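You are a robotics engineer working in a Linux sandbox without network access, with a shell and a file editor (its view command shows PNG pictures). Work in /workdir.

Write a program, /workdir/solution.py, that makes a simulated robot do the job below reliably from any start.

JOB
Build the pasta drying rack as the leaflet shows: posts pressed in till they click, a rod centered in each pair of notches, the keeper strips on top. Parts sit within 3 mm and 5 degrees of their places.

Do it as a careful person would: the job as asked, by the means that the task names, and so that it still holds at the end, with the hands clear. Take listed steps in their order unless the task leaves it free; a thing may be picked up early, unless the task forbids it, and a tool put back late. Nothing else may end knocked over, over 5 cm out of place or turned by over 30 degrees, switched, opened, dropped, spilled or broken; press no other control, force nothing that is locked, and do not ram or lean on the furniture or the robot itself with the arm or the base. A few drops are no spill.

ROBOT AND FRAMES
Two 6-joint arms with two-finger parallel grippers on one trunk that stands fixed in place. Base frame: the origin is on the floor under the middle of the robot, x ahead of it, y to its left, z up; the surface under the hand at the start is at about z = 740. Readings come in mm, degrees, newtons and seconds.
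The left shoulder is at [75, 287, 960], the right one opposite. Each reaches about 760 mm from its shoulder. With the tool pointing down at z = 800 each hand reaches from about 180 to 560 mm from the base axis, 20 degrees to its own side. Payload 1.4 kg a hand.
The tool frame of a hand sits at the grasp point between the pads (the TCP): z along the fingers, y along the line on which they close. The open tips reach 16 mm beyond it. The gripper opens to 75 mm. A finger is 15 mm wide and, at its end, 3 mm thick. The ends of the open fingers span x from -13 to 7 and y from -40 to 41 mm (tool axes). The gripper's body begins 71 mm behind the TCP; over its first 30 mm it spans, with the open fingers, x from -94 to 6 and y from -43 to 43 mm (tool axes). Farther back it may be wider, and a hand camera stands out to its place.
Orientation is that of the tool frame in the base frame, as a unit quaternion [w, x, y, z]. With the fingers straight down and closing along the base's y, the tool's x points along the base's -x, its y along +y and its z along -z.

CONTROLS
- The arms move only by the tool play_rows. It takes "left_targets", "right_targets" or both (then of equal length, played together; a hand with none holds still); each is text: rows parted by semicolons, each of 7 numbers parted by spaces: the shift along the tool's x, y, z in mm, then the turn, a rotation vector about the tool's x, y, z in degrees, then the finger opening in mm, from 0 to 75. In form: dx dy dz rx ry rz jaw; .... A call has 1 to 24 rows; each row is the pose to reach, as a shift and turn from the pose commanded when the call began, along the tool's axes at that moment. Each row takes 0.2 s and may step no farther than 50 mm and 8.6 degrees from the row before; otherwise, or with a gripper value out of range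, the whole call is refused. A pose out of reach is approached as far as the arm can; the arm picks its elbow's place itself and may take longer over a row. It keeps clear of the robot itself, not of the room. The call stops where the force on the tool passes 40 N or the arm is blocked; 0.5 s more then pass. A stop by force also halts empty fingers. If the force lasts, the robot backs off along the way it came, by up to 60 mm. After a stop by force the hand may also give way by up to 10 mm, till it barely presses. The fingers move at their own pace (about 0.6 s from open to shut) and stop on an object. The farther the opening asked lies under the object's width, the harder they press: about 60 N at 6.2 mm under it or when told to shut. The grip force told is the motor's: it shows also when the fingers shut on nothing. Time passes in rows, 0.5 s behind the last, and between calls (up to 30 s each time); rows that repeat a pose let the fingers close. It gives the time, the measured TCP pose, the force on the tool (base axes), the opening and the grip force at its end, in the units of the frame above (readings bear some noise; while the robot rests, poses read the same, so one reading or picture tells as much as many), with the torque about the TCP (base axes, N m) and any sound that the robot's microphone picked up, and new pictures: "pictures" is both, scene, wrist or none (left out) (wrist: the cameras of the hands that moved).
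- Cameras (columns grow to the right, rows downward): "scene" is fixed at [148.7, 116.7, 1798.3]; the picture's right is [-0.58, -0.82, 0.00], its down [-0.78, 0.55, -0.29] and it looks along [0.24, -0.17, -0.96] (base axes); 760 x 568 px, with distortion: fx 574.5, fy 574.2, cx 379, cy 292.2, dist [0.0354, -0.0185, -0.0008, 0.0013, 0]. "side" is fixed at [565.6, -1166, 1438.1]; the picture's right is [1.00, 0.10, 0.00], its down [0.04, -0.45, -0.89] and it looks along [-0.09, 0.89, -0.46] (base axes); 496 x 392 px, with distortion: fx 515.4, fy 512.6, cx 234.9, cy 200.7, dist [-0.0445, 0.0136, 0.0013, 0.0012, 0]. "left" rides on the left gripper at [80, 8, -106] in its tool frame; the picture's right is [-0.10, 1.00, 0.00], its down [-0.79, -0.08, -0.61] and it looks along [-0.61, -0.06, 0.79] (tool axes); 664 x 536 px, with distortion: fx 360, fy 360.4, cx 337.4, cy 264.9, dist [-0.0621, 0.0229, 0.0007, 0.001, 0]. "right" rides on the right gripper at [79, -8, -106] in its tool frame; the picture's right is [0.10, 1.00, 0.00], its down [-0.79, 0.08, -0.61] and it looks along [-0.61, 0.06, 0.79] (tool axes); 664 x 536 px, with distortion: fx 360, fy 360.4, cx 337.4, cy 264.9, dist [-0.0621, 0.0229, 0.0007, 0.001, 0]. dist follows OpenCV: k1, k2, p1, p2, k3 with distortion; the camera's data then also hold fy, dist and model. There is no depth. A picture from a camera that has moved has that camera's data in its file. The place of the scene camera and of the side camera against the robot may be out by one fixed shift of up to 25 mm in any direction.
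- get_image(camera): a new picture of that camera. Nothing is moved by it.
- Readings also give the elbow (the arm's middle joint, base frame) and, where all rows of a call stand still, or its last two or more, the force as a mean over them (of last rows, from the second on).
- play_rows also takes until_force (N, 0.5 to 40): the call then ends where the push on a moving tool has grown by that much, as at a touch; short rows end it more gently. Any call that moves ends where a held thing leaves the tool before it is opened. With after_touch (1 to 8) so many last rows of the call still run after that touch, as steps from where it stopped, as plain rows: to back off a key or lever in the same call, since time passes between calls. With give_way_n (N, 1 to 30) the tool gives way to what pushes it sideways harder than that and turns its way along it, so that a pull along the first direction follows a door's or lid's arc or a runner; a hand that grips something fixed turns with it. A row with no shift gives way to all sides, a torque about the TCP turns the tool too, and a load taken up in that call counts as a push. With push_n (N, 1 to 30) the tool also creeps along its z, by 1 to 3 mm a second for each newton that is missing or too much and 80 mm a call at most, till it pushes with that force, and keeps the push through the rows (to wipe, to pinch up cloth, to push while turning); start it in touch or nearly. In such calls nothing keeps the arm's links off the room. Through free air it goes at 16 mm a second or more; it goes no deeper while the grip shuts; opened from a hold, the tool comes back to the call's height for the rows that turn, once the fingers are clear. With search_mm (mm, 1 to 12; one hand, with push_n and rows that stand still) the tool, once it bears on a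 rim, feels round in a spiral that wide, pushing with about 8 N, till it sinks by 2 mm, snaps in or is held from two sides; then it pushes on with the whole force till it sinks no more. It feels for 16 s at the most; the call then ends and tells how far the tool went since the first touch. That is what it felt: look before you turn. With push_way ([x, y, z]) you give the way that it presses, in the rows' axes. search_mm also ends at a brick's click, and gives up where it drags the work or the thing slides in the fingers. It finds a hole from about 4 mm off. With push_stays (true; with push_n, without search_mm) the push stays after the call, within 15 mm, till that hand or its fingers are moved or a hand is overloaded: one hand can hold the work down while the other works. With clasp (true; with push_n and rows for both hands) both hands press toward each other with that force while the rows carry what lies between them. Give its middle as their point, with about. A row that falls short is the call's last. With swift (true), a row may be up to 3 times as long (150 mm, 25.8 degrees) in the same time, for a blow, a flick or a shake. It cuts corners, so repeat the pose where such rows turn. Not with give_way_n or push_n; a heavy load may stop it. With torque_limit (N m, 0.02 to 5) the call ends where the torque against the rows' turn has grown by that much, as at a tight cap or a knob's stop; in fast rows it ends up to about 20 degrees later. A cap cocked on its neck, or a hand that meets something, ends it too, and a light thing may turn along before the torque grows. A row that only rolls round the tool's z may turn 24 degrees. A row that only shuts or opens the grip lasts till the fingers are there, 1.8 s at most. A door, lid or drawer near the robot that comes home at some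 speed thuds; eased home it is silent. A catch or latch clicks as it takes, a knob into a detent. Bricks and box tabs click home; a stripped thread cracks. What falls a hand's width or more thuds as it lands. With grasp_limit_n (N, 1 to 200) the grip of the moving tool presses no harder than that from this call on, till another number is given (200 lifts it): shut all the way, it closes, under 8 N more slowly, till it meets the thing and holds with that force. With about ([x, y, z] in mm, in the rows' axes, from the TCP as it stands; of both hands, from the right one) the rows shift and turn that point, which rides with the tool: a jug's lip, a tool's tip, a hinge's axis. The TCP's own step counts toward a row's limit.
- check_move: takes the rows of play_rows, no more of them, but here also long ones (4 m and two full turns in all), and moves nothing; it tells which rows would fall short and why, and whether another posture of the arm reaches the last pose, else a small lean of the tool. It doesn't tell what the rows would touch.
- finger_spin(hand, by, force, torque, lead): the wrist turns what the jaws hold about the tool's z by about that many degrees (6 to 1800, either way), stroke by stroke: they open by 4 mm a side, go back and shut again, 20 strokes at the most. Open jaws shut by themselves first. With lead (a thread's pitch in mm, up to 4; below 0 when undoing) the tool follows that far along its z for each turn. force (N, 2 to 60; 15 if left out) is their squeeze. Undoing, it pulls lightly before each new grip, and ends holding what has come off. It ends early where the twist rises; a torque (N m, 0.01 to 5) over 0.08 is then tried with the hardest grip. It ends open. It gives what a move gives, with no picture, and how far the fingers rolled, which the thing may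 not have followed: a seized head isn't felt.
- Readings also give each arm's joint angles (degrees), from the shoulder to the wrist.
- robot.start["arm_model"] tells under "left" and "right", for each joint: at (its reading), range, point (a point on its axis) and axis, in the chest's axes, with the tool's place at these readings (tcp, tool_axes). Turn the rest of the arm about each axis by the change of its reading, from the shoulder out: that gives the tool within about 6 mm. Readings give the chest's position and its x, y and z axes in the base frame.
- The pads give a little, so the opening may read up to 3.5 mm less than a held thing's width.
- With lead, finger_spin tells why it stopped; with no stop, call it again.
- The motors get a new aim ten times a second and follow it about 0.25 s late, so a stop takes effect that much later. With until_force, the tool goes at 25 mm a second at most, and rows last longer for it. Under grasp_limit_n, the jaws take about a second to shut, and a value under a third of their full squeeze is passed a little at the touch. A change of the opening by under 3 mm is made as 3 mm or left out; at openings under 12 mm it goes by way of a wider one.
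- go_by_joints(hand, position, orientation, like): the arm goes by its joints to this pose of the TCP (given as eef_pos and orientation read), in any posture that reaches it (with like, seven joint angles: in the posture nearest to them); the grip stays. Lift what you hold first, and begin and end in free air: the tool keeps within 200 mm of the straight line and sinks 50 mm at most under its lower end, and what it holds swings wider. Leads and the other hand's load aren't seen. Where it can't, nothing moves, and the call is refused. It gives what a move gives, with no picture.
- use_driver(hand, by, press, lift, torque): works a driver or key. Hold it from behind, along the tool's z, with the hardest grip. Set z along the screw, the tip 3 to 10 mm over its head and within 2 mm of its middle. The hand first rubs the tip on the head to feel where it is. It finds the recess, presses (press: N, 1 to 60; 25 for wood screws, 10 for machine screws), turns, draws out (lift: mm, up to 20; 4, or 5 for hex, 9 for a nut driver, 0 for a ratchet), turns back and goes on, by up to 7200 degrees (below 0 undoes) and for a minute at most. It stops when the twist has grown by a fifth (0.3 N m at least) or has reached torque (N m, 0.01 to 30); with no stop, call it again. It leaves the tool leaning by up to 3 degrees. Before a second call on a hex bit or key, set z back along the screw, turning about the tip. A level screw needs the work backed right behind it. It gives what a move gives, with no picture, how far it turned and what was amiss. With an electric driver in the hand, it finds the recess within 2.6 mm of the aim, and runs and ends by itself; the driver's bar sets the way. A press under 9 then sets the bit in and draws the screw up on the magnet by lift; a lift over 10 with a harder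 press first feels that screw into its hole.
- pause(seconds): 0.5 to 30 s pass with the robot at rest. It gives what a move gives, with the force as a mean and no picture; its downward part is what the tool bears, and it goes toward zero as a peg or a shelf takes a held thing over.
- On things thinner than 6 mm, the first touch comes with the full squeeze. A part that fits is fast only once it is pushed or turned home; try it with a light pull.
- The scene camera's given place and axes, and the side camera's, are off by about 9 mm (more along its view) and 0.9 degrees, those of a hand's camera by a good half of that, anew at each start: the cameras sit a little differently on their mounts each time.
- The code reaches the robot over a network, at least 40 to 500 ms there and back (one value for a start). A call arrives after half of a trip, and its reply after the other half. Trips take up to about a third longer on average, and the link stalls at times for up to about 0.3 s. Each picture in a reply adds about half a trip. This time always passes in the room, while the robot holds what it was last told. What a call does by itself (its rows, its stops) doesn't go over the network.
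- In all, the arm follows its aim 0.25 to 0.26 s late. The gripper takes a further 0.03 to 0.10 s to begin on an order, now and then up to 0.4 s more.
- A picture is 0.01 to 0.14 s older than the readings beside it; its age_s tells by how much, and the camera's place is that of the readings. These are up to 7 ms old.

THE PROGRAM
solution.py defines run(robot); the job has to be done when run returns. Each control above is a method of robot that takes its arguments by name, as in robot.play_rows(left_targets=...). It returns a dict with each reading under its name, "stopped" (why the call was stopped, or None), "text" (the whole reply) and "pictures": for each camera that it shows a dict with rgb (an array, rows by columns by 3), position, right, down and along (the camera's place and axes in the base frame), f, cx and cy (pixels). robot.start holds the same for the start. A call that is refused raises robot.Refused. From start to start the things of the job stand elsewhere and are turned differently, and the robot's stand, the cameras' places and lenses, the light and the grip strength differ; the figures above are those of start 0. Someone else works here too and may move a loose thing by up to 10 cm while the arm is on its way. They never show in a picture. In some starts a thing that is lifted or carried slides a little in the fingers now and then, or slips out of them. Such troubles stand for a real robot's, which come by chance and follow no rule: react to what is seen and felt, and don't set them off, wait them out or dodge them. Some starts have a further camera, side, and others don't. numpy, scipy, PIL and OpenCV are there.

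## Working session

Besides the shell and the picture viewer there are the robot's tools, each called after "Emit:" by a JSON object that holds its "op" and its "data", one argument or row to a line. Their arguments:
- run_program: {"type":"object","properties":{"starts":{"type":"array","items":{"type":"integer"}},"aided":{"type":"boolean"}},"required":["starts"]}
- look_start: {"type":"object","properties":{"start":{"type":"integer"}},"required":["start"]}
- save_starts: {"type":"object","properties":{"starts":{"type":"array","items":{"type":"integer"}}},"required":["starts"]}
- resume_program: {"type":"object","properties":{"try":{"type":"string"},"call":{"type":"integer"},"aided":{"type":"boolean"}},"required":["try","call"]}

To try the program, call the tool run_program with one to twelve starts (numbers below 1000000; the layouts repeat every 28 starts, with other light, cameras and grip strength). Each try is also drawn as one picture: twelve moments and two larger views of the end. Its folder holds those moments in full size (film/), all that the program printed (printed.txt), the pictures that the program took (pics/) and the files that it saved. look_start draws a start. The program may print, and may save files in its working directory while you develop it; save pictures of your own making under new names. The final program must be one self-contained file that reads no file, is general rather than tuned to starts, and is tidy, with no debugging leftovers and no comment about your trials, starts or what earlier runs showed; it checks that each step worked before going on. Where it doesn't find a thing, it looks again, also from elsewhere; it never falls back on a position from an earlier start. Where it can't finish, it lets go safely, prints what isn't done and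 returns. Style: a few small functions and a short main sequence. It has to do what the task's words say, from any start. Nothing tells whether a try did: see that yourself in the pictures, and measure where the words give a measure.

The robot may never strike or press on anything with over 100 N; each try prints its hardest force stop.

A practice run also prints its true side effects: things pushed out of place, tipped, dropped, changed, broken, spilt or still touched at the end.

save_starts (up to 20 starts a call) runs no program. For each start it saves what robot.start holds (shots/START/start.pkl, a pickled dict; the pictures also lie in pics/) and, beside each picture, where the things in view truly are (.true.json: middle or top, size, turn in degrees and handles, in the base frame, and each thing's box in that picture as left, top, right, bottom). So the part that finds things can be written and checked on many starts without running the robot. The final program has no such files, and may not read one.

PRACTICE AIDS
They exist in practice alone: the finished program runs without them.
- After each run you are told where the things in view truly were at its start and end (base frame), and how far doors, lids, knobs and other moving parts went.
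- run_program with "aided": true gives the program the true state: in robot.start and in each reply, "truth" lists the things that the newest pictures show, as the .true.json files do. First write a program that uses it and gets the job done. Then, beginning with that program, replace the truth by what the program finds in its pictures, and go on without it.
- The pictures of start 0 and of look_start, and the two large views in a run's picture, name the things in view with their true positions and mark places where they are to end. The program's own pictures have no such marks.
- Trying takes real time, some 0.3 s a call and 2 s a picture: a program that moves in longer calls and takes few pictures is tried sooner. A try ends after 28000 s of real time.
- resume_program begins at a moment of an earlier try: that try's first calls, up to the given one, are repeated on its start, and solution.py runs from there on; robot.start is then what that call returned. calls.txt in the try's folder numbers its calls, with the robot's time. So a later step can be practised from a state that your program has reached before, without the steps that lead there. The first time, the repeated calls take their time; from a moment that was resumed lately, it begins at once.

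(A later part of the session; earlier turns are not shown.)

```bash
cd /workdir; cat src/d_views.py src/e_finding.py
```

```text
def warmth(colour):
    """Well above zero for wood, about zero for the robot and the paper, below it for the table."""
    return (colour[..., 0] - colour[..., 1:].mean(-1)) / (colour.mean(-1) + 12)


def balanced(rgb):
    """The picture without its colour cast, going by the table's teal."""
    image = rgb.astype(np.float32)
    table = image[(warmth(image) < -.22) & (image[..., 1] > .8 * image[..., 2])]
    colour = np.median(table, 0) if len(table) > 8000 else TEAL
    return image * np.clip(TEAL * colour[1] / colour, .85, 1.2).astype(np.float32)


def edge_candidates(image, pixels, normals, sorts, reach):
    """Places along each normal that look like the expected edge, and how much so."""
    steps, along = np.arange(-reach - 4, reach + 4.01, .5), normals[:, ::-1] * [1, -1]
    profile = 0
    for k in (-1, 0, 1):
        at = ((pixels + k * along)[:, None] + steps[:, None] * normals[:, None]).astype(np.float32)
        profile = profile + cv2.remap(image, at, None, cv2.INTER_LINEAR, borderMode=cv2.BORDER_REPLICATE) / 3

    def beside(values, k):
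        return values[:, 8 + k:len(steps) - 8 + k]

    change = norm(profile[:, 4:] + profile[:, 3:-1] - profile[:, 1:-3] - profile[:, :-4], axis=2) / 2
    far_in, inward, step, outward, far_out = [beside(np.pad(change, ((0, 0), (2, 2))), k) for k in range(-2, 3)]
    peak = (step > inward) & (step >= np.max([far_in, outward, far_out], 0))
    warm, light = warmth(profile), profile.mean(2)
    warm_in, warm_out, light_in, light_out = beside(warm, -4), beside(warm, 4), beside(light, -4), beside(light, 4)
    contrast = 2 * step / (light_in + light_out + 30)
    on_wood = ramp(contrast, .06, .2) * ramp(warm_out, .04, .14)
    on_other = ramp(warm_in - warm_out, .08, .3) * ramp(warm_out, .3, .1) * ramp(contrast, .04, .12)
    hole = ramp((light_in - light_out) / (light_in + 5), .1, .35)
    outline, crease, hole = ramp(warm_in, .04, .14) * [np.maximum(on_other, .5 * on_wood), .6 * on_wood, hole]
    grey = .5 * ramp(warm_in, -.15, -.08) * np.maximum(on_other, ramp((light_out - light_in) / (light_out + 5), .1, .35))
    like = peak * np.choose(sorts[:, None], [outline, crease, hole, np.maximum(outline, grey)])
    where = steps[8:-8] + .25 * peak * (inward - outward) / np.minimum(inward - 2 * step + outward, -1e-3)
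    best = np.argsort(-like, 1)[:, :max(3, reach // 3)]
    return np.take_along_axis(where, best, 1), np.take_along_axis(like, best, 1)


def nearest_edges(where, like, width):
    trust = like * np.exp(-where ** 2 / (2 * width ** 2))
    pick = np.arange(len(where)), trust.argmax(1)
    return where[pick], trust[pick]


def best_guess(A, done, where, like, weight):
    """The best of many corrections, each drawn by taking a few of the edge candidates at their word.

    A tells how far the edges move for unknowns of unit doubt; done is the correction made so far.
    """
    U, size, V = np.linalg.svd(A, full_matrices=False)
    n = max(1, int((np.abs(U * size).max(0) > .4).sum()))
    B, prior = U[:, :n] * size[:n], -V[:n] @ done
    guesses = [np.zeros((1, n)), prior[None]]
    for _ in range(25):
        drawn, doubt = np.tile(prior, (12, 1)), np.eye(n)
        for _ in range(min(n + 4, 20)):
            spread = ((B @ doubt) * B).sum(1)
            appeal = like.max(1) * weight * np.minimum(spread, 25) * (spread > .5)
            if appeal.sum() <= 0:
                break
            k = RANDOM.choice(len(appeal), p=appeal / appeal.sum())
            miss = where[k] - (drawn @ B[k])[:, None]
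            odds = np.log(like[k] + 1e-9) - miss ** 2 / (2 * spread[k] + 1) + RANDOM.gumbel(size=miss.shape)
            gain = doubt @ B[k] / (spread[k] + .3)
            drawn = drawn + np.outer(miss[np.arange(12), odds.argmax(1)] * (odds.max(1) > -5), gain)
            doubt = doubt - np.outer(gain, doubt @ B[k])
        guesses.append(drawn)

    def merit(guess):
        return (nearest_edges(where - (B @ guess)[:, None], like, 1.2)[1] * weight).sum() - ((guess - prior) ** 2).sum()

    def polished(guess):
        for width in (2, 1.5, 1, 1):
            miss, trust = nearest_edges(where - (B @ guess)[:, None], like, width)
            weighted = B.T * trust * weight
            guess = np.linalg.solve(np.eye(n) + weighted @ B, prior + weighted @ (miss + B @ guess))
        return guess

    return V[:n].T @ max(map(polished, sorted(np.vstack(guesses), key=merit)[-8:]), key=merit)


def in_sight(points, eye, balls, parts):
    """Which points are not behind these balls or parts."""
    def past_the_balls(rays):
        abreast = unit(rays) @ middles.T
        along = np.clip(abreast, 0, norm(rays, axis=1)[:, None])
        return ((middles ** 2).sum(1) - 2 * along * abreast + along ** 2 > (balls[:, 3] + 5) ** 2).all(1)

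    middles = balls[:, :3] - eye
    seen = np.concatenate([past_the_balls(rays) for rays in np.array_split(points - eye, len(points) // 500 + 1)])
    for part in parts:
        back = inv(part.pose())
        seen[seen] = ~part.shape.hides(apply(back, points[seen]), apply(back, eye))
    return seen


class View:
    """One picture, taken with the robot standing as it does now."""

    def __init__(self, world, name, picture):
        self.world, self.picture, self.camera = world, picture, world.cameras[name]
        self.image = balanced(picture['rgb'])
        self.open = np.pad(np.ones(np.subtract(self.image.shape[:2], 10), np.uint8), 5)
        if name in world.arms:
            self.mask_hand(world.arms[name])
        self.balls = np.concatenate([arm.all_balls() for arm in world.arms.values() if arm.name != name])

    def mask_hand(self, arm):
        doubt = np.sqrt(np.diag(self.world.estimate.covariance)[arm.camera.index[:3]].max())
        finger = FINGER_CORNERS + Y * arm.width / 2
        body = list(itertools.product((-94, 6), (-50, 50), (-71, -100)))
        for corners in (finger, finger * [1, -1, 1], body):
            hull = cv2.convexHull(project(self.picture, arm.camera.local, corners).astype(np.int32))
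            cv2.polylines(cv2.fillPoly(self.open, [hull], 0), [hull], True, 0, int(8 + 12 * doubt))

    def shows(self, points, parts=()):
        """Which points are in the picture and not behind the robot or these parts."""
        camera = self.camera.pose()
        column, row = np.clip(project(self.picture, camera, points), 0, np.subtract(self.open.shape[::-1], 1)).astype(int).T
        seen = self.open[row, column] > 0
        seen[seen] = in_sight(points[seen], camera[:3, 3], self.balls, parts)
        return seen

    def edges(self, parts):
        """The parts' visible edge points: pixel, outward normal, sort, owner, weight and slopes by the unknowns."""
        camera, found = self.camera.pose(), []
        for k, part in enumerate(parts):
            T = part.pose()
            at, tangent, out, sort = part.shape.seen_from(apply(inv(T), camera[:3, 3]))
            found.append((apply(T, at), tangent @ T[:3, :3].T, out @ T[:3, :3].T, sort, np.full(len(at), k)))
        found = [np.concatenate(column) for column in zip(*found)]
        seen = self.shows(found[0], [part for part in self.world.parts if part.known or part in parts])
        at, tangent, out, sort, owner = [column[seen] for column in found]
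        pixels = project(self.picture, camera, at)
        G = np.stack([project(self.picture, camera, at + .1 * axis) - pixels for axis in (X, Y, Z)], 2) * 10
        along = np.einsum('nij,nj->ni', G, tangent)
        normals = unit(along)[:, ::-1] * [1, -1]
        normals *= np.where(np.einsum('ni,nij,nj->n', normals, G, out) < 0, -1, 1)[:, None]
        ways = np.einsum('ni,nij->nj', normals, G)
        J = self.camera.slopes(at, -ways)
        for k, part in enumerate(parts):
            J[owner == k] += part.slopes(at[owner == k], ways[owner == k])
        return pixels, normals, sort, owner, np.minimum(1, norm(along, axis=1) * .75), J

    def fit(self, parts, least=.45, farthest=70):
        """Correct the estimate by this picture, unless too few edges are found.

        Returns for each part how many of its edge points should show and how many do, and whether that was enough.
        """
        estimate = self.world.estimate
        S = np.linalg.cholesky(estimate.covariance + 1e-9 * np.eye(len(estimate.covariance)))
        done = np.zeros(len(S))
        for turn in range(4):
            pixels, normals, sorts, owner, weight, J = self.edges(parts)
            if len(pixels) < 10:
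                estimate.correct(-S @ done)
                return np.zeros((len(parts), 2)), False
            A = J @ S
            spread = np.percentile(norm(A, axis=1), 98)
            reach = int(np.clip(3 * spread, 4, min(farthest, (70, 25, 4, 4)[turn])))
            where, like = edge_candidates(self.image, pixels, normals, sorts, reach)
            change = best_guess(A, done, where, like, weight) if turn < 2 and spread > 1 else 0 * done
            worth = weight / np.maximum(1, np.bincount(owner, weight) / 100)[owner]
            for width in (1.5, 1, .8):
                miss, trust = nearest_edges(where - (A @ change)[:, None], like, width)
                weighted = A.T * trust * worth
                H = np.eye(len(done)) + weighted @ A
                change = np.linalg.solve(H, weighted @ (miss + A @ change) - done)
            done += change
            estimate.correct(S @ change)
        hit = (trust > .12) & (np.abs(miss) < 1.3)
        due = weight * (sorts != CREASE)
        tally = np.stack([np.bincount(owner, w, len(parts)) for w in (due, due * hit)], 1)
        self.last = pixels, hit, done  # DEV
        if tally[:, 1].sum() < least * max(tally[:, 0].sum(), 25):
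            estimate.correct(-S @ done)
            return tally, False
        estimate.covariance = S @ np.linalg.solve(H, S.T)
        return tally, True


# ---------------------------------------------------------------- finding things

CELL, CELLS = 3, 520        # the chart: a picture redrawn as if seen from above
CHART = np.stack(np.meshgrid(*[(np.arange(CELLS) - CELLS // 2) * CELL + middle for middle in (500, 50)]), -1)
SIZE = {'base': (360, 170), 'holder': (270, 70), 'post': (BARREL, 22), 'rail': (360, 22), 'rod': (220, 12), 'strip': (360, 22)}
RESTS = {'base': [(0, 20)], 'holder': [(0, 20)],    # heights of a lying part's origin, and from there to its outline
         'post': [(11, 0), (DECK + 11, 0)], 'rail': [(11, 4), (CRADLE + 17, 4)], 'strip': [(6, 3)],
         'rod': [(CRADLE, 0), (6, 0), (DECK + 6, 0)]}


def colours(view, points):
    pixels = project(view.picture, view.camera.pose(), points.reshape(-1, 3)).reshape(-1, points.shape[-2], 2)
    return cv2.remap(view.image * view.open[..., None], pixels.astype(np.float32), None, cv2.INTER_LINEAR)


def wood_chart(view, height):
    """Whether each cell at this height shows wood that is not accounted for (1), the table (-1), or neither."""
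    points, eye = np.dstack([CHART, np.full((CELLS, CELLS), height)]), view.camera.pose()[:3, 3]
    warm = warmth(colours(view, points))
    wood = (ramp(warm, .03, .13) - ramp(-warm, .1, .25)).astype(np.float32)
    behind = eye + (points[wood > 0] - eye) * (eye[2] - TABLE) / (eye[2] - height)
    wood[wood > 0] *= view.shows(behind, [part for part in view.world.parts if part.known])
    return wood


def bars(view, length, width, height):
    """The poses at this height where the picture looks most like a wooden bar of this size."""
    wood, peaks = wood_chart(view, height), []

    def mean(image, size, *middles):
        blurred = cv2.blur(image, tuple(int(s / CELL / 2) * 2 + 1 for s in size))
        return sum(np.roll(blurred, (-round(v / CELL), -round(u / CELL)), (0, 1)) for u, v in middles)

    for angle in range(0, 180, 2):
        turn = cv2.getRotationMatrix2D((CELLS // 2, CELLS // 2), angle, 1)
        image = cv2.warpAffine(wood, turn, (CELLS, CELLS))
        merit = (mean(image, (length - 6, width - 6), (0, 0))
                 - .3 * mean(image, (length - 20, 9), (0, width / 2 + 10), (0, -width / 2 - 10))
                 + .1 * mean(image, (15, width - 6), (length / 2 - 9, 0), (-length / 2 + 9, 0))
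                 - .2 * mean(image, (15, width - 6), (length / 2 + 9, 0), (-length / 2 - 9, 0)))
        for row, column in np.argwhere((merit > 1.2) & (merit == cv2.dilate(merit, np.ones((9, 41))))):
            peaks.append((merit[row, column], *CHART[0, 0] + cv2.invertAffineTransform(turn) @ [column, row, 1] * CELL, angle))
    found = []
    for merit, x, y, angle in sorted(peaks, reverse=True):
        if all((np.abs(apply(inv(T), (x, y, height))[:2]) > (length / 2, width)).any() for T in found):
            found.append(pose((x, y, height), angle * Z))
            print('   peak', round(merit, 2), found[-1][:3, 3], angle)  # DEV
    return found[:4]


def could_be(view, kind, T):
    """Rails are told from strips by their notches, and rods from their cradle by being pale."""
    along = np.arange(-4.5 * PITCH, 4.5 * PITCH, 2)
    colour = colours(view, np.array([apply(T, np.c_[along, 0 * along + y, 0 * along]) for y in range(-12, 13, 4)]))
    warm, light = warmth(colour) > .05, np.log(colour.mean(2) + 5)
    if kind == 'rod':
        pale = np.average(light[3] - light[::6].min(0), weights=warm[3] * (np.abs(along) < 100) + 1e-6)
        print('   pale', pale)  # DEV
        return pale > .6 or warm[::6].mean() > .6
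    wave = (light - cv2.blur(light, (PITCH // 2, 1))) * warm
    notched = np.abs(wave @ np.exp(2j * np.pi * along / PITCH)).mean() > .04 * warm.sum(1).max()
    return kind != ('strip' if notched else 'rail')


def guesses(view, part):
    """Groups of poses that the part may have, with their doubt and parent, the likeliest first."""
    world = view.world
    unmoved = [([part.pose()], [3, 3, 3, 0, 1, 1] if part.kind in ('post', 'rod') else [3, 3, .5, .3, .2, 1], part.parent)]
    if part.pose()[2, 3] > 0 and (part.parent or part.kind == 'base'):
        yield unmoved.pop()
    if part.kind == 'post':
        sockets = [(world.holder, shifted(x, 0, HOLDER) @ UP) for x in (-105, -35, 35, 105)]
        for parent, socket in sockets + [(world.base, seat) for seat in SEATS['post']]:
            T = parent.pose() @ socket
            if parent.known and not any(p.known and norm(offset(T, p.pose())[:3]) < 20 for p in world.of_kind('post')):
                yield [T], [.3 if parent is world.holder else 2, .5, .5, 0, .7, .7], parent
    for middle, above in RESTS[part.kind]:
        for T in bars(view, *SIZE[part.kind], TABLE + middle + above):
            if could_be(view, part.kind, T):
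                T = shifted(0, 0, -above) @ T @ turned(0, 0, 180 * (T[:3, 0] @ part.pose()[:3, 0] < 0))
                poses = [T @ turned(0, 0, way) @ shifted(-BARREL / 2, 0, 0) for way in (0, 180)] if part.kind == 'post' else [T]
                yield poses, [40, 40, .3, .1, .1, 5], None
    if part.pose()[2, 3] > 0:
        yield from unmoved


def find(view, part):
    last = part.pose(), 0, part.parent

    def fit(T, least):
        part.put(T, doubt, parent)
        reach = 5 * view.picture['f'] / norm(T[:3, 3] - view.camera.pose()[:3, 3])
        due, seen = view.fit([part], least, int(reach) + 3)[0][0]
        print('   fit', part.kind, round(due), round(seen / max(due, 1), 2))  # DEV
        return seen / max(due, 25)

    for poses, doubt, parent in guesses(view, part):
        part.known = fit(max(poses, key=lambda T: fit(T, 2)) if poses[1:] else poses[0], .65) >= .65
        if part.known:
            return True
        part.put(*last)
    return False


def find_fixtures(view):
    """Note the table's edges, what lies beyond them, and the leaflet."""
    world, points = view.world, np.dstack([CHART, np.full((CELLS, CELLS), TABLE)])
    colour = colours(view, points)

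    def largest(mask, grain):
        _, labels, stats, _ = cv2.connectedComponentsWithStats(cv2.morphologyEx(mask.astype(np.uint8), cv2.MORPH_OPEN, np.ones((grain, grain))))
        return (labels > 0) & (labels == 1 + np.argmax(np.r_[stats[1:, cv2.CC_STAT_AREA], 0]))

    table = largest(warmth(colour) < -.2, 3)
    if table.sum() < 5000:
        raise Trouble('the table is not in sight')
    table = (warmth(colour) < -.2) & (colour.mean(2) < 1.4 * np.median(colour[table].mean(1)))
    table = cv2.morphologyEx(table.astype(np.uint8), cv2.MORPH_OPEN, np.ones((5, 5))) > 0
    (front, right), (back, left) = world.table = np.percentile(CHART[table], (.1, 99.9), axis=0)
    world.fixtures.update(back=(np.eye(4), (back, -1500, 0), (1500, 1500, 2000)),
                          left=(np.eye(4), (front, left, 0), (1500, 1500, 2000)),
                          right=(np.eye(4), (front, -1500, 0), (1500, right, TABLE + 150)))
    paper = (np.abs(warmth(colour)) < .15) & (colour.mean(2) > 1.2 * np.median(colour[table].mean(1)))
    paper &= ((CHART > world.table[0] + (200, 50)) & (CHART < world.table[1] - (15, 50))).all(2)
    paper[paper] = view.shows(points[paper])
    paper = largest(cv2.morphologyEx(paper.astype(np.uint8), cv2.MORPH_CLOSE, np.ones((3, 3))), 2)
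    if paper.sum() > 1500:
        hull = cv2.approxPolyDP(cv2.convexHull(CHART[paper].astype(np.float32)), 8, True)[:, 0]
        a, b = max(zip(hull, np.roll(hull, -1, 0)), key=lambda side: side[0][1] - side[1][1])
        foot = pose((*(a + b) / 2, TABLE), np.degrees(np.arctan2(b[0] - a[0], a[1] - b[1])) * Z)
        world.fixtures['leaflet'] = foot @ turned(0, 25, 0), (0, -norm(a - b) / 2 - 10, 0), (150, norm(a - b) / 2 + 10, 330)


def cradle(world):
    """The rods that lie in their cradle, and its pose; x runs along the rods."""
    rods = [rod for rod in world.of_kind('rod') if rod.known and not rod.parent and abs(rod.pose()[2, 3] - TABLE - CRADLE) < 4]
    if not rods:
        return rods, None
    along = rods[0].pose()[:3, 0]
    return rods, pose(np.mean([rod.pose()[:3, 3] for rod in rods], 0), np.degrees(np.arctan2(along[1], along[0])) * Z)
```

```bash
cd /workdir; cat src/f_motion.py src/g_grasps.py
```

```text
# ---------------------------------------------------------------- the robot in its surroundings

STIFFNESS = np.array([80, 80, 80, 10, 10, 10]) * 1000 * np.pi / 180     # N mm per degree
WEIGHT = {'post': .5, 'rail': .8, 'rod': .15, 'strip': .55}
EMPTY = 5                                                               # jaws shut further than this hold nothing
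STRIDE = np.array([1.6, 1.6, 1.4, 1, .8, .6])                           # how much a joint's turn counts in a way's length
BODY = [(np.eye(4), (-200, -425, 797), (153, 425, 840), False), (np.eye(4), (-80, -40, 840), (20, 40, 1800), False),
        *[(pose((60, y, 0), (0, -90, 0)), (840, -48, -48), (990, 48, 48), True) for y in (-300, 300)]]


def gaps(points, solids):
    """Distance of each point from the nearest solid."""
    gap = np.full(points.shape[:-1], np.inf)
    for T, low, high, round_ in solids:
        d = np.abs((points - T[:3, 3]) @ T[:3, :3] - np.add(low, high) / 2)
        if round_:
            d[..., 1], d[..., 2] = np.hypot(d[..., 1], d[..., 2]), 0
        gap = np.minimum(gap, (np.maximum(d - np.subtract(high, low) / 2, 0) ** 2).sum(-1))
    return np.sqrt(gap)


class World:
    """The robot, what is known of the things around it, and the plain moves."""

    def __init__(self, robot):
        self.robot, self.estimate, self.clicks = robot, Estimate(), 0
        self.arms = {name: Arm(self.estimate, name, robot.start) for name in ('left', 'right')}
        self.cameras = {name: arm.camera for name, arm in self.arms.items()}
        self.cameras['scene'] = Frame(self.estimate, camera_pose(robot.start['pictures']['scene']), [15, 15, 15, .7, .7, .7])
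        shapes = [base_shape(), holder_shape(), *[post_shape()] * 4, *[rail_shape(), strip_shape()] * 2, *[rod_shape()] * 9]
        self.parts = [Part(self.estimate, shape) for shape in shapes]
        self.base, self.holder = self.parts[:2]
        self.table = None       # its front right and back left corners
        self.fixtures = {'table': (np.eye(4), (-500, -1500, 0), (1500, 1500, TABLE))}

    def other(self, arm):
        return self.arms['right' if arm.name == 'left' else 'left']

    def of_kind(self, kind):
        return [part for part in self.parts if part.kind == kind]

    def known(self):
        return [part for part in self.parts if part.known]

    def view(self, name):
        return View(self, name, self.robot.get_image(camera=name)['pictures'][name])

    def solids(self, skip=()):
        """Pose, low and high corner and roundness of all that may be hit."""
        solids = [(*box, False) for name, box in self.fixtures.items() if name not in skip]
        for part in self.parts:
            if part.known and part not in skip:
                own = part.shape.solids
                own = own if part.kind == 'post' else [np.r_[own[:, :3].min(0), own[:, 3:].max(0)]]
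                solids += [(part.pose(), solid[:3], solid[3:6], solid[6]) for solid in own]
        return solids

    def clearance(self, arm, postures, solids=None, opening=None, cargo=True, partner=None, spare=0):
        """How far the arm, and what it holds, stays from everything in these postures.

        partner gives balls to keep clear of in place of the other arm as it stands.
        """
        postures = np.atleast_2d(postures)
        middles, radii = arm.bulk(postures, opening, cargo)
        as_read, sizes = arm.balls(postures - arm.errors[:6], opening, arm.root)
        clear = np.minimum(gaps(middles, self.solids([arm.held]) if solids is None else solids) - spare, gaps(middles, BODY))
        clear = np.minimum((clear - radii).min(1), (gaps(as_read, BODY) - sizes).min(1) - 14)
        clear = np.minimum(clear, link_poses(postures * [0, 1, 1, 1, 1, 1])[4, :, 0, 3] - 50)    # the wrist stays ahead of the shoulder
        others = self.other(arm).all_balls() if partner is None else partner
        for k, balls in enumerate(middles):
            own = cdist(balls[FIRST_OF_HAND + 2:], balls[:FIRST_OF_WRIST]) - radii[FIRST_OF_HAND + 2:, None] - radii[:FIRST_OF_WRIST]
            other = cdist(balls, others[:, :3]) - radii[:, None] - others[:, 3]
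            clear[k] = min(clear[k], own.min() - 10, other.min(initial=np.inf) - 25)
        return clear

    def route(self, arm, goal, spare, tries):
        """Postures by which the arm gets to the goal without touching anything, or None."""
        ends, solids = np.array([arm.joints, goal]), self.solids([arm.held])
        at_ends = self.clearance(arm, ends, solids, spare=spare) - 2

        def free(a, b):
            way = np.linspace(a, b, int(norm((b - a) * STRIDE) / 3) + 2)
            need = np.minimum(18, (at_ends + (.6 + spare / 25) * cdist(way * STRIDE, ends * STRIDE)).min(1))
            return all((self.clearance(arm, way[k::4], solids, spare=spare) >= need[k::4]).all() for k in range(min(4, len(way))))

        def nearest(tree, posture):
            return min(tree, key=lambda way: norm((way[-1] - posture) * STRIDE))

        def shortened(way):
            last = next(k for k in range(len(way) - 1, 0, -1) if k == 1 or free(way[0], way[k]))
            return [way[0]] + (way[last:] if last == len(way) - 1 else shortened(way[last:]))

        if free(*ends):
            return list(ends)
        trees = [[end] for end in ends[:, None].tolist()]
        for k in range(tries):
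            lure = ends[0] + RANDOM.uniform() * (goal - ends[0]) + RANDOM.normal(0, RANDOM.uniform(10, 60), 6)
            lure = ends[k % 2] - [0, 40, 0, -10, 0, 0] if k < 4 else lure       # first try going over the top
            way = nearest(trees[k % 2], lure)
            step = way[-1] + unit((lure - way[-1]) * STRIDE) / STRIDE * RANDOM.uniform(8, 35)
            step = np.clip(step, JOINT_LOW + 4, JOINT_HIGH - 4)
            if free(np.array(way[-1]), step):
                trees[k % 2].append(way + [step])
                back = nearest(trees[1 - k % 2], step)
                if free(step, np.array(back[-1])):
                    way = list(np.array(way + [step] + back[::-1]))
                    return shortened(way[::-1] if k % 2 else way)

    def paced(self, arm, a, b):
        """Postures from a to b, a row each. The wrist trails, so the less room there is, the slower."""
        shares = np.linspace(0, 1, int(norm((b - a) * STRIDE) / 3) + 2)
        way = a + np.outer(shares, b - a)
        middles, radii = arm.bulk(way[1:])
        speed = np.clip((gaps(middles, self.solids([arm.held])) - radii).min(1) / 80, .25, .9)
        rows = np.r_[0, np.cumsum(row_counts(link_poses(way)[6]) / speed + 1e-6)]
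        return a + np.outer(np.interp(eased(rows[-1]), rows / rows[-1], shares), b - a)

    def take(self, reply):
        self.clicks += reply['text'].count('snap')
        for arm in self.arms.values():
            arm.read(reply)

    def anchor(self, arm):
        """Tell the arm to be where it is, so that the pose it is commanded to is known."""
        T = arm.root @ link_poses(arm.q)[6]
        reply = self.robot.go_by_joints(hand=arm.name, position=T[:3, 3].tolist(),
                                        orientation=np.roll(Rotation.from_matrix(T[:3, :3]).as_quat(), 1).tolist())
        arm.command = T
        self.take(reply)

    def send(self, commands, **options):
        """Play commanded poses, the same number for each arm."""
        while len(next(iter(commands.values()))):
            rows = {arm.name + '_targets': ';'.join(' '.join(f'{v:.3f}' for v in (*offset(arm.command, T), arm.opening))
                                                    for T in poses[:24]) for arm, poses in commands.items()}
            reply = self.robot.play_rows(**rows, **options)
            for arm, poses in commands.items():
                arm.command = poses[:24][-1]
            self.take(reply)
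            if reply['stopped'] or 'out of reach' in reply['text']:
                for arm in commands:
                    self.anchor(arm)
                raise Trouble(f'a move ended early: {reply["stopped"] or "out of reach"}')
            if any(arm.held and arm.width < EMPTY for arm in commands):
                raise Trouble('a part has slipped out')
            commands = {arm: poses[24:] for arm, poses in commands.items()}

    def follow(self, ways, forces=0, **options):
        """Lead arms through true postures, a row each, bearing down with these forces.

        The commands lead by what friction and load take.
        """
        commands = {}
        for arm, postures in ways.items():
            last, poses = arm.joints, [arm.command]
            for joints, force in zip(postures, np.broadcast_to(forces, len(postures))):
                moves = np.abs(joints - last) > .06
                arm.way, last = np.where(moves, np.sign(joints - last), arm.way), np.where(moves, joints, last)
                q = arm.reading(joints, arm.way) + arm.way * arm.friction + arm.bias + arm.yielding(joints, force)
                if arm.held:
                    q -= arm.yielding(joints, WEIGHT[arm.held.kind], arm.held.local[:3, 3])
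                poses.append(arm.root @ link_poses(np.clip(q, JOINT_LOW, JOINT_HIGH))[6])
            commands[arm] = poses
        steps = np.max([row_counts(poses) for poses in commands.values()], 0)
        self.send({arm: [T for A, B, step in zip(poses, poses[1:], steps) for T in between(A, B, int(step) + 1)]
                   for arm, poses in commands.items()}, **options)

    def travel(self, arm, goal, may_ask=True):
        """Go to a posture through free air; the other arm may be asked to make way."""
        if not leeway(goal) > 0:
            raise Trouble(f'out of the {arm.name} arm\'s reach')
        self.unhook(arm)
        way = self.route(arm, goal, 22, 150) or self.route(arm, goal, 0, 1200)
        if way is None and may_ask:
            self.travel(self.other(arm), self.other(arm).rest, False)
            way = self.route(arm, goal, 0, 2400)
        if way is None:
            raise Trouble(f'no free way for the {arm.name} arm')
        arm.bias = np.zeros(6)
        self.follow({arm: np.vstack([self.paced(arm, a, b) for a, b in zip(way, way[1:])] + [goal])})

    def unhook(self, arm):
        """Lift what the arm holds till it is clear of whatever it rests in."""
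        for _ in range(4 if arm.held else 0):
            balls = arm.held.shape.balls()
            if (gaps(apply(arm.held.pose(), balls[:, :3]), self.solids([arm.held])) - balls[:, 3]).min() < 12:
                self.glide(arm, shifted(0, 0, 18) @ arm.pose())

    def glide(self, arm, goal, speed=60):
        """Go straight toward a pose of the tool, as far as the arm reaches."""
        A, d = arm.pose(), offset(arm.pose(), goal)
        shares = eased(5 * max(norm(d[:3]), 4 * norm(d[3:])) / speed)
        postures = np.r_[[arm.joints], arm.posture(np.array([A @ pose(d[:3] * f, d[3:] * f) for f in shares]))]
        postures = postures[np.minimum.accumulate(leeway(postures)) > min(0, leeway(arm.joints)) - 2]
        self.follow({arm: np.r_[postures[1:], postures[-1:]]})

    def aim(self, arm, goal):
        """Glide through free air, and learn from what is missed."""
        before = arm.joints
        self.glide(arm, goal)
        miss = np.clip(np.nan_to_num(arm.posture(goal) - arm.joints), -.8, .8)
        arm.friction += .05 * miss * arm.way * (np.abs(arm.joints - before) > .5)
        arm.bias += .4 * miss

    def jaws(self, arm, opening, **options):
        arm.opening = opening
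        self.send({arm: [arm.command]}, **options)


def row_counts(poses):
    """How many rows each step from pose to pose takes at the least."""
    return np.array([np.max(norm(offset(A, B).reshape(2, 3), axis=1) / [49, 8.4]) for A, B in zip(poses, poses[1:])])


def eased(rows):
    """Shares of a way that takes so many rows at full speed, begun and ended gently."""
    steps = np.r_[.4, np.ones(int(rows)), .5, .2] if rows > 1 else np.r_[.7, .3]
    return np.cumsum(steps) / steps.sum()


# ---------------------------------------------------------------- choosing grasps

JAWS = {'post': (22, 40), 'rail': (22, 36), 'tooth': (19, 28), 'rod': (12, 23), 'strip': (22, 36)}
STATIONS = {'post': (175, 155), 'rail': range(-80, 81, 32), 'rod': range(-36, 37, 12), 'strip': range(-75, 76, 25)}
BACK_OFF = {'post': 75, 'rail': 45, 'rod': 45, 'strip': 45}  # the hand comes and goes this far along its fingers
LIFT = 45
NO_BALLS = np.zeros((0, 4))


def jaws_for(kind, hold):
    """The width of what this hold closes on, and how wide the jaws open for it."""
    return JAWS['tooth' if kind == 'rail' and abs(hold[0, 1]) > .7 else kind]


def spins(kind):
    """Turns about a part's long axis that the jaws can make up for."""
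    return np.array([turned(angle, 0, 0) for angle in (range(0, 360, 10) if kind in ('post', 'rod') else range(-21, 22, 7))])


def alike(kind, poses):
    """All the poses in which a part fills these places."""
    turns = spins(kind) if kind in ('post', 'rod') else np.eye(4)[None]
    turns = turns if kind == 'post' else np.r_[turns, turned(0, 0, 180) @ turns]
    return (np.reshape(poses, (-1, 1, 4, 4)) @ turns).reshape(-1, 4, 4)


def holds(part, stations):
    """Poses of the tool in a part's axes, and what speaks against each."""
    T, body = part.pose(), part.shape.balls()
    standing, tools, costs = T[2, 0] > .7, [], []
    for station, tilt, flip in itertools.product(stations, range(-85, 51, 5), (0, 180)):
        if standing:
            depth, cost = 0, abs(stations[0] - station) / 40 + ((90 + tilt) / 35) ** 2
        else:
            sin, cos = np.abs(np.sin(np.radians(tilt))), np.cos(np.radians(tilt))
            in_cradle = part.kind == 'rod' and T[2, 3] > TABLE + 12 and abs(T[2, 3] - TABLE - DECK - 6) > 4
            depth = 7 if in_cradle else 16 + (8 * sin + 2.8 - part.shape.solids[:, 5].max()) / cos
            cost = ((station - np.mean(stations)) / 45) ** 2 + (tilt / 35) ** 2
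        tool = pose(station * X, (0, 180 - tilt, 0)) @ pose(-depth * Z, flip * Z)
        room = cdist(apply(tool, HAND_BALLS[:, :3]), body[:, :3]) - HAND_BALLS[:, 3:] - body[:, 3]
        if room.min() > 3 and depth < 20:
            tools.append(tool)
            costs.append(cost)
    for station, tilt, flip in itertools.product(range(-80, 81, 32), range(-30, 31, 10), (-90, 90)) if part.kind == 'rail' else ():
        tools.append(pose((station, 0, 1.5 + abs(tilt) / 9), (180 + tilt, 0, 0)) @ pose(-16 * Z, flip * Z))     # by a tooth
        costs.append(12 + (station / 45) ** 2 + (tilt / 20) ** 2)
    return np.array(tools), np.array(costs) + RANDOM.uniform(1, 2, len(costs)) * part.setbacks


def raised(poses, rise):
    """Poses lifted by so much, and out from under the robot's plate if they are near it."""
    poses = poses.copy()
    poses[..., :3, 3] += rise * Z + np.clip(220 - poses[..., :1, 3], 0, .6 * rise) * X
    return poses


def stages(arm, tools, back, rise):
    """Postures at these poses of the tool, backed off from them by half and in full, and raised."""
    return arm.posture(np.array([tools, tools @ shifted(0, 0, -back / 2), tools @ shifted(0, 0, -back), raised(tools, rise)]))


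def strain(postures):
    """Grows toward the joints' limits, and is infinite at them."""
    room = np.nan_to_num(np.minimum(postures - JOINT_LOW, JOINT_HIGH - postures), nan=0)
    return np.where(room.min(-1) > 6, 10 * np.exp(-np.maximum(room, 0) / 9).sum(-1), np.inf)


def leaning(kind, poses):
    """What speaks against a grasp that comes at a lying part from the side."""
    return (8 if kind in ('post', 'rod') else 100) * np.maximum(0, 1 - poses[:, 2, 2] - np.abs(poses[:, 2, 0]))


Plan = namedtuple('Plan', 'cost arm part hold spin goal postures')


def plan_move(world, arm, part, goals, hover, tools, tool_costs, turns):
    """The best way for this arm to bring the part to one of the goals, or None."""
    back = BACK_OFF[part.kind]
    postures = [stages(arm, part.pose() @ turns @ tools[:, None], back, LIFT), stages(arm, goals @ tools[:, None], back, hover)]
    costs = [strain(postures[0]).max(0) + leaning(part.kind, part.pose() @ turns), strain(postures[1]).max(0) + leaning(part.kind, goals)]
    if arm.held is part:
        postures[0][:], costs[0][:] = arm.joints, 0
    checked, solids = set(), world.solids([part])
    for _ in range(1500):
        total = tool_costs + costs[0].min(1) + costs[1].min(1)
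        h = total.argmin()
        if np.isinf(total[h]):
            break
        choice = [(end, h, costs[end][h].argmin()) for end in (0, 1)]
        for end, _, k in [c for c in choice[arm.held is part:] if c not in checked]:
            checked.add((end, h, k))
            room = world.clearance(arm, postures[end][:, h, k], solids, jaws_for(part.kind, tools[h])[1], False, NO_BALLS)
            if (room < [1.5, 3, 6, 6]).any():
                costs[end][h, k] = np.inf
                break
        else:
            return Plan(total[h], arm, part, tools[h], turns[choice[0][2]], goals[choice[1][2]],
                        np.concatenate([postures[end][:, h, k] for end, _, k in choice]))


def plan_grip(world, arm, post, stations, goal, pressing=False):
    """The best way for this arm to take hold of a post that stands in the base, and go with it to the goal."""
    tools, costs = holds(post, stations)
    tools, costs = (spins('post')[:, None] @ tools).reshape(-1, 4, 4), np.tile(costs, len(spins('post')))
    if pressing:
        costs = costs + np.nan_to_num(400 / utmost(arm.posture(post.pose() @ tools)))
    return plan_move(world, arm, post, goal[None], 0, tools, costs, np.eye(4)[None])


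def utmost(postures):
    """The hardest push downward before a joint trails its command so far that the arm counts as blocked."""
    return 8.6 / np.abs(Arm.yielding(postures, 1)).max(-1)


def best_plan(world, parts, goals, hover):
    """The best way to bring one of the parts to one of the goals, or None."""
    plans = []
    for part, arm in itertools.product(parts, world.arms.values()):
        if arm.held is part:
            plans.append(plan_move(world, arm, part, goals, hover, inv(part.local)[None], np.zeros(1), np.eye(4)[None]))
        elif world.other(arm).held is not part:
            plans.append(plan_move(world, arm, part, goals, hover, *holds(part, STATIONS[part.kind]), spins(part.kind)))
    return min(filter(None, plans), key=lambda plan: plan.cost, default=None)
```

```bash
cd /workdir; cat src/h_looking.py src/h_skills.py
```

```text
# ---------------------------------------------------------------- looking

NUDGE = np.array([1, 1, 0, 0, 0, .3])       # how a thing that stands on the table may shift


def viewpoints(arm, target, distances):
    """Random postures in which the hand's camera has the target in the middle above the fingers."""
    n = 4000
    heading, down, roll = RANDOM.uniform((-180, 15, -180), (180, 90, 180), (n, 3)).T
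    tools = np.tile(np.eye(4), (n, 1, 1))
    sight = Rotation.from_euler('ZYZ', np.c_[heading, 90 + down, roll], degrees=True)
    tools[:, :3, :3] = (sight * Rotation.from_euler('y', 16, degrees=True)).as_matrix()
    eyes = target - sight.apply(Z) * RANDOM.uniform(*distances, (n, 1))
    tools[:, :3, 3] = eyes - tools[:, :3, :3] @ arm.camera.local[:3, 3]
    postures = arm.posture(tools)
    return postures[leeway(postures) > 10]


def watch(world, arm, points, others=(), distances=(180, 450), anew=0):
    """Bring the arm to where its camera sees the points, well clear of these postures of the other arm.

    With anew, the posture differs by at least that much from the present one.
    """
    other, solids, parts = world.other(arm), world.solids(), [part for part in world.parts if part.known]
    busy = other.all_balls(others) if len(others) else other.all_balls()
    postures = np.r_[[arm.joints], viewpoints(arm, points.mean(0), distances)]
    cameras = arm.shoulder.local @ link_poses(postures)[6] @ arm.camera.local
    local = apply(inv(cameras), points)
    right, down = np.moveaxis(local[..., :2] / np.maximum(local[..., 2:], 1), -1, 0)
    framed = (np.abs(right) < .82) & (down > -.68) & (down < np.maximum(-.17, np.abs(right) - .55))
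    way = norm((postures - arm.joints) * STRIDE, axis=1)
    costs = norm(local, axis=2).mean(1) / 100 + way / 150 + .7 * (way > 0) + strain(postures) / 3 + 20 * (way < anew)
    best, least = None, np.inf
    for k in np.argsort(costs + 12 * (1 - framed.mean(1)))[:1500]:
        if costs[k] + 12 * (1 - framed[k].mean()) < least and world.clearance(arm, postures[k], solids, 75, partner=busy)[0] > 30:
            seen = framed[k] & in_sight(points, cameras[k, :3, 3], busy, parts)
            if costs[k] + 12 * (1 - seen.mean()) < least:
                best, least = k, costs[k] + 12 * (1 - seen.mean())
    print('  watch', arm.name, best, round(least, 1))  # DEV
    if best != 0:
        goal = arm.rest if best is None else postures[best]
        if world.clearance(arm, goal)[0] < 10:
            world.travel(other, other.rest)
        arm.opening = 75
        world.travel(arm, goal)


def confirm(world, part, cameras, doubt, about=np.zeros(3)):
    """Whether pictures show the part and the rack where they are thought to be, if need be after allowing for more doubt."""
    views, parts = [world.view(name) for name in cameras], world.known()
    rack = [other is not part and world.base in (other, other.parent) for other in parts]
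    for times in (1, 2, 0):
        counts = [tally * [1, enough] for tally, enough in (view.fit(parts) for view in views)]
        tally = np.sum(counts, 0)
        shown, stands = [seen >= .6 * due - 10 for due, seen in (tally[parts.index(part)], tally[rack].sum(0))]
        print('  confirm', part.kind, cameras, np.round(counts)[:, parts.index(part)].astype(int).tolist(), tally[rack].sum(0).round())  # DEV
        if shown and stands:
            break
        part.blur(np.multiply(doubt, times * (not shown)), about)
        world.base.blur(5 * NUDGE * times * (not stands))
    if not stands:
        world.base.lose()
    return shown


def rest(world):
    for arm in sorted(world.arms.values(), key=lambda arm: -arm.pose()[2, 3]):
        if np.abs(arm.joints - arm.rest).max() > 5:
            world.travel(arm, arm.rest)


def scan(world, camera):
    """Correct the estimate by a picture, and look in it for all that is missing."""
    view = world.view(camera)
    if world.known():
        view.fit(world.known())
    for kind in ('base', 'holder', 'post', 'rail', 'strip', 'rod'):
        all(part.known or find(view, part) for part in world.of_kind(kind))
    return view


def search(world, near):
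    """Look for all that is missing, from above and then from close by, beginning near this place."""
    rest(world)
    scan(world, 'scene')
    spots = itertools.product(*[np.linspace(low + 70, high - 150, n) for low, high, n in zip(*world.table, (3, 6))])
    for spot in sorted(spots, key=lambda spot: norm(spot - near[:2]))[:12]:
        if world.known() == world.parts:
            break
        arm = world.arms['left' if spot[1] > 0 else 'right']
        arm = world.other(arm) if arm.held else arm
        watch(world, arm, np.r_[spot, TABLE + 30] + 130 * np.array([Y, -Y, X / 3, -X / 3]), distances=(300, 450), anew=20)
        scan(world, arm.name)


def review(world):
    """Look from above whether the loose things still lie where they did, and find those that do not."""
    rest(world)
    parts = world.known()
    for part, (due, seen) in zip(parts, world.view('scene').fit(parts)[0]):
        if seen < .55 * due - 10 and part.seat is None and part.parent not in world.arms.values():
            print('  gone', part.kind, round(due), round(seen))  # DEV
            part.lose()
    missing = [part for part in world.parts if not part.known]
    if missing:
        search(world, missing[0].pose()[:3, 3])


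def survey(world):
    """Move the arms aside, find everything, and learn the arms' errors from views of it."""
    world.fixtures['unseen'] = np.eye(4), (170, -1500, 0), (1500, 1500, TABLE + 265)
    for arm in world.arms.values():
        world.anchor(arm)
        world.follow({arm: [arm.joints - [0, 22, 0, 0, 0, 0]]})
    rest(world)
    overview = scan(world, 'scene')
    find_fixtures(overview)
    if all(part.known for part in [world.base, *world.of_kind('post')]):
        del world.fixtures['unseen']
    middle = world.base.pose()[:3, 3] if world.base.known else np.r_[world.table.mean(0), TABLE]
    for arm in world.arms.values():
        for x, y in ((-60, 60), (-60, 130), (-150, 0), (0, 280), (-60, 200)):
            watch(world, arm, middle[None] + (x, y * arm.side, 35), distances=(230, 380), anew=70)
            scan(world, arm.name)
        world.travel(arm, arm.rest)
    find_fixtures(overview)
    if world.known() != world.parts:
        search(world, middle - 300 * X)
    world.fixtures.pop('unseen', None)
    rods, T = cradle(world)
    for x in (-75, 75) if rods else ():
        world.fixtures['batten', x] = T, (x - 12, -165, -CRADLE), (x + 12, 165, -4)


# ---------------------------------------------------------------- picking and placing

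# For each kind of part, in its own axes: how far above its seat it begins to go in, the points that do, the points to
# watch meanwhile, and how it may lie in its seat.
Fit = namedtuple('Fit', 'entry ends sights looseness')
FITS = {'post': Fit(TENON, [(-TENON, 0, 0)], [(2, 0, 0), (30, 0, 0), (90, 0, 0)], (1.5, .2, .2, 0, 1, 1)),
        'rail': Fit(PIN, [(-SPAN, 0, 0), (SPAN, 0, 0)], [(-SPAN, 0, 40), (SPAN, 0, 40), (0, 0, 40)], (.5, .5, .5, .5, .1, .1)),
        'rod': Fit(12, [(-GAUGE, 0, 0), (GAUGE, 0, 0)], [(-110, 0, 8), (110, 0, 8)], (2, .4, .4, 0, .2, .2)),
        'strip': Fit(PIN - 22, [(-SPAN, 0, 0), (SPAN, 0, 0)], [(-SPAN, 0, 22), (SPAN, 0, 22), (0, 0, 22)], (.5, .5, .5, .5, .1, .1))}
HOVER = 25                                  # a part is brought to this far above its entry


def tool_for(arm, goal):
    """The pose of the tool that brings what it holds to the goal."""
    return goal @ inv(arm.held.local)


def misfit(part, T):
    """How far the part's ends are from where they would be in this pose: to the side, and in height."""
    ends = FITS[part.kind].ends
    miss = min((apply(part.pose(), ends) - apply(T, ends[::way]) for way in (1, -1)), key=norm)
    return norm(miss[:, :2], axis=1).max(), miss[:, 2].max()


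def sits(world, part, seat):
    T = world.base.pose() @ seat
    aside, height = misfit(part, T)
    upright = part.kind == 'rod' or part.pose()[2, :3] @ T[2, :3] > .997
    print('  sits', part.kind, round(aside, 2), round(height, 2), upright)  # DEV
    return part.known and upright and aside < 2.2 and abs(height) < (5 if part.kind == 'post' and not part.clicked else 2.2)


def grasp(world, plan):
    arm, part = plan.arm, plan.part

    def tool(back):
        return part.pose() @ plan.spin @ plan.hold @ shifted(0, 0, -back)

    width, arm.opening = jaws_for(part.kind, plan.hold)
    part.setbacks += 1
    world.travel(arm, arm.posture(tool(BACK_OFF[part.kind])))
    if not confirm(world, part, (arm.name, 'scene'), [5, 5, 5, 2, 2, 2]):
        part.lose()
        raise Trouble(f'a {part.kind} is not where it was')
    for back in (28, 18, 0):
        world.aim(arm, tool(back))
    if norm(offset(tool(0), arm.pose())[:3]) > 2:
        world.aim(arm, tool(0))
    print('  grasp miss', offset(tool(0), arm.pose()))  # DEV
    if norm(offset(tool(0), arm.pose())[1:3]) < 5:
        world.jaws(arm, 0)
    print('  shut', offset(tool(0), arm.pose()), arm.width)  # DEV
    if not -4.5 < arm.width - width < 2:
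        let_go(world, arm, part)
        part.blur([3, 3, 3, 2, 2, 2])
        raise Trouble(f'missed a {part.kind}')
    part.setbacks -= 1


def pick(world, plan):
    arm, part = plan.arm, plan.part
    grasp(world, plan)
    meant = arm.pose() @ inv(plan.hold)
    miss, across = offset(meant, part.pose() @ plan.spin), np.abs(plan.hold[:3, 1])
    part.put(meant @ pose(miss[:3] * (1 - across), miss[3:] * across), np.r_[1 - .7 * across, 0, 0, 0], arm)
    part.blur(np.r_[0, 0, 0, .3 + .2 * across], inv(part.local)[:3, 3])
    arm.held, part.seat = part, None
    world.glide(arm, raised(arm.pose(), LIFT), 70)
    inspect(world, arm, .2, (arm.name, 'scene'))


def let_go(world, arm, part):
    arm.held, arm.bias = None, np.zeros(6)
    world.jaws(arm, jaws_for(part.kind, inv(part.pose()) @ arm.pose())[1])
    world.glide(arm, arm.pose() @ shifted(0, 0, -BACK_OFF[part.kind]), 70)


def inspect(world, arm, share, cameras=None):
    """See how the part lies in the hand, allowing for that share of a slide."""
    part = arm.held
    grip = inv(part.local)[:3, 3]
    if part.kind == 'post' and arm.width < 15 and grip[0] < BARREL:     # it has slid till the fingers hold its pin
        part.local, share = part.local @ shifted(grip[0] - BARREL - PIN / 2, 0, 0), 2
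        grip = inv(part.local)[:3, 3]
    across = np.abs(part.local[1, :3]) > .7
    slide = np.r_[np.where(across, .3, (6, 4, 4)), np.where(across, 3, .3)]
    part.blur(np.maximum(share * slide, [slide[0] / 3, 0, 0, 0, 0, 0]), grip)
    shown = confirm(world, part, cameras or (world.other(arm).name, arm.name, 'scene'), slide, grip)
    print('  in hand', inv(part.local)[:3, 3], inv(part.local)[:3, 2], arm.width)  # DEV
    if not world.base.known:
        raise Trouble('the base has moved')
    return shown


def insert(world, arm, goal):
    """Lower the part into its seat; the goal is given in the base's axes."""
    part, entry = arm.held, FITS[arm.held.kind].entry

    def place(height=0):
        return shifted(*aside, height) @ world.base.pose() @ goal

    def lower(height, speed):
        world.glide(arm, tool_for(arm, place(height)), speed)
        print('  down', height, np.round(misfit(part, place()), 2), arm.force)  # DEV
        return misfit(part, place())[1] < max(height, 0) + 5.5

    aside = np.zeros(2)
    world.travel(arm, arm.posture(tool_for(arm, place(entry + HOVER))))
    for attempt in range(10):
        world.base.blur(NUDGE * (3 if attempt else .5))
        inspect(world, arm, .5 if attempt else .15)
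        aside = RANDOM.normal(0, .2 * attempt, 2) * (part.kind != 'rod')
        for height in (15, 9, 4, 9, 4, 9, 4):
            world.aim(arm, tool_for(arm, place(entry + height)))
            off = misfit(part, place())[0]
            if height == 4 and off < 1.3 or height == 9 and off > 6:
                break
        print('  over', np.round(misfit(part, place()), 2), offset(place(), part.pose())[3:])  # DEV
        if off < 3 and lower(entry - 9, 25) and lower(-1.5, 35) and inspect(world, arm, .1):
            if max(misfit(part, world.base.pose() @ goal)) < (5 if part.kind == 'post' else 4):
                return
        world.glide(arm, shifted(0, 0, entry + 18 - (part.pose() - place())[2, 3]) @ arm.pose())
    raise Trouble(f'a {part.kind} does not go in')


def install(world, plan, seat):
    """Carry the part to its seat, with the other hand looking on, and see that it sits."""
    arm, part, eye = plan.arm, plan.part, world.other(plan.arm)
    goal = inv(world.base.pose()) @ plan.goal
    watch(world, eye, apply(world.base.pose() @ seat, FITS[part.kind].sights), plan.postures)
    if not arm.held:
        pick(world, plan)
    insert(world, arm, goal)
    along = offset(world.base.pose() @ goal, part.pose())[0] * (part.kind in ('post', 'rod'))
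    part.put(world.base.pose() @ goal @ shifted(along, 0, 0), FITS[part.kind].looseness, world.base)
    let_go(world, arm, part)
    if not confirm(world, part, (eye.name, arm.name, 'scene'), [5, 5, 5, 0, 3, 3]):
        part.lose()
    if not sits(world, part, seat):
        raise Trouble(f'a {part.kind} does not sit right')
    part.seat = seat


def press(world, post):
    """Take the post from above and press it in, harder and harder, till it clicks."""
    if post.clicked:
        return
    plans = [plan_grip(world, arm, post, (178, 170), post.pose(), True) for arm in world.arms.values()]
    if not any(plans):
        raise Trouble('no way to press a post')
    plan = min(filter(None, plans), key=lambda plan: plan.cost)
    arm, eye = plan.arm, world.other(plan.arm)
    watch(world, eye, apply(post.pose(), FITS['post'].sights), plan.postures)
    grasp(world, plan)
    clicks, posture = world.clicks, arm.joints
    print('press', arm.name, round(plan.cost, 1), utmost(posture), plan.hold[:3, 2])  # DEV
    try:
        for force in np.linspace(0, min(38, 1.2 * utmost(posture)), 7)[1:]:
            world.follow({arm: [posture] * 3}, [force - 3, force, force])
            print('  press', force, arm.force, world.clicks, (arm.pose() - arm.shoulder.local @ link_poses(posture)[6])[:3, 3])  # DEV
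            if world.clicks > clicks:
                break
        world.follow({arm: [posture] * 3}, [force / 2, 0, 0])
    finally:
        post.clicked = world.clicks > sum(other.clicked for other in world.of_kind('post'))
        post.put(post.pose() @ shifted(offset(post.local, post.seat)[0] * post.clicked, 0, 0), (.5, .2, .2, 0, .5, .5), world.base)
        world.base.blur(NUDGE)
        let_go(world, arm, post)
    confirm(world, post, (eye.name, arm.name, 'scene'), [3, 1, 1, 0, 1, 1])
    print('  pressed', offset(world.base.pose() @ post.seat, post.pose()))  # DEV
    if not post.clicked:
        raise Trouble('a post does not click')


def lay_down(world, plan):
    arm, part = plan.arm, plan.part
    if world.clearance(arm, plan.postures, [], cargo=False).min() < 25:
        world.travel(world.other(arm), world.other(arm).rest)
    if not arm.held:
        pick(world, plan)
    world.travel(arm, arm.posture(tool_for(arm, shifted(0, 0, 30) @ plan.goal)))
    inspect(world, arm, .2, (arm.name, 'scene'))
    world.aim(arm, tool_for(arm, shifted(0, 0, 12) @ plan.goal))
    world.glide(arm, tool_for(arm, shifted(0, 0, -2) @ plan.goal), 30)
    miss = offset(plan.goal, part.pose())
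    part.put(plan.goal @ pose(miss[:3] * [1, 1, 0], miss[3:] * Z), [1.5, 1.5, .5, .3, .2, .5])
    let_go(world, arm, part)
    if not confirm(world, part, (arm.name, 'scene'), [5, 5, 2, 1, 1, 3]):
        part.lose()
```

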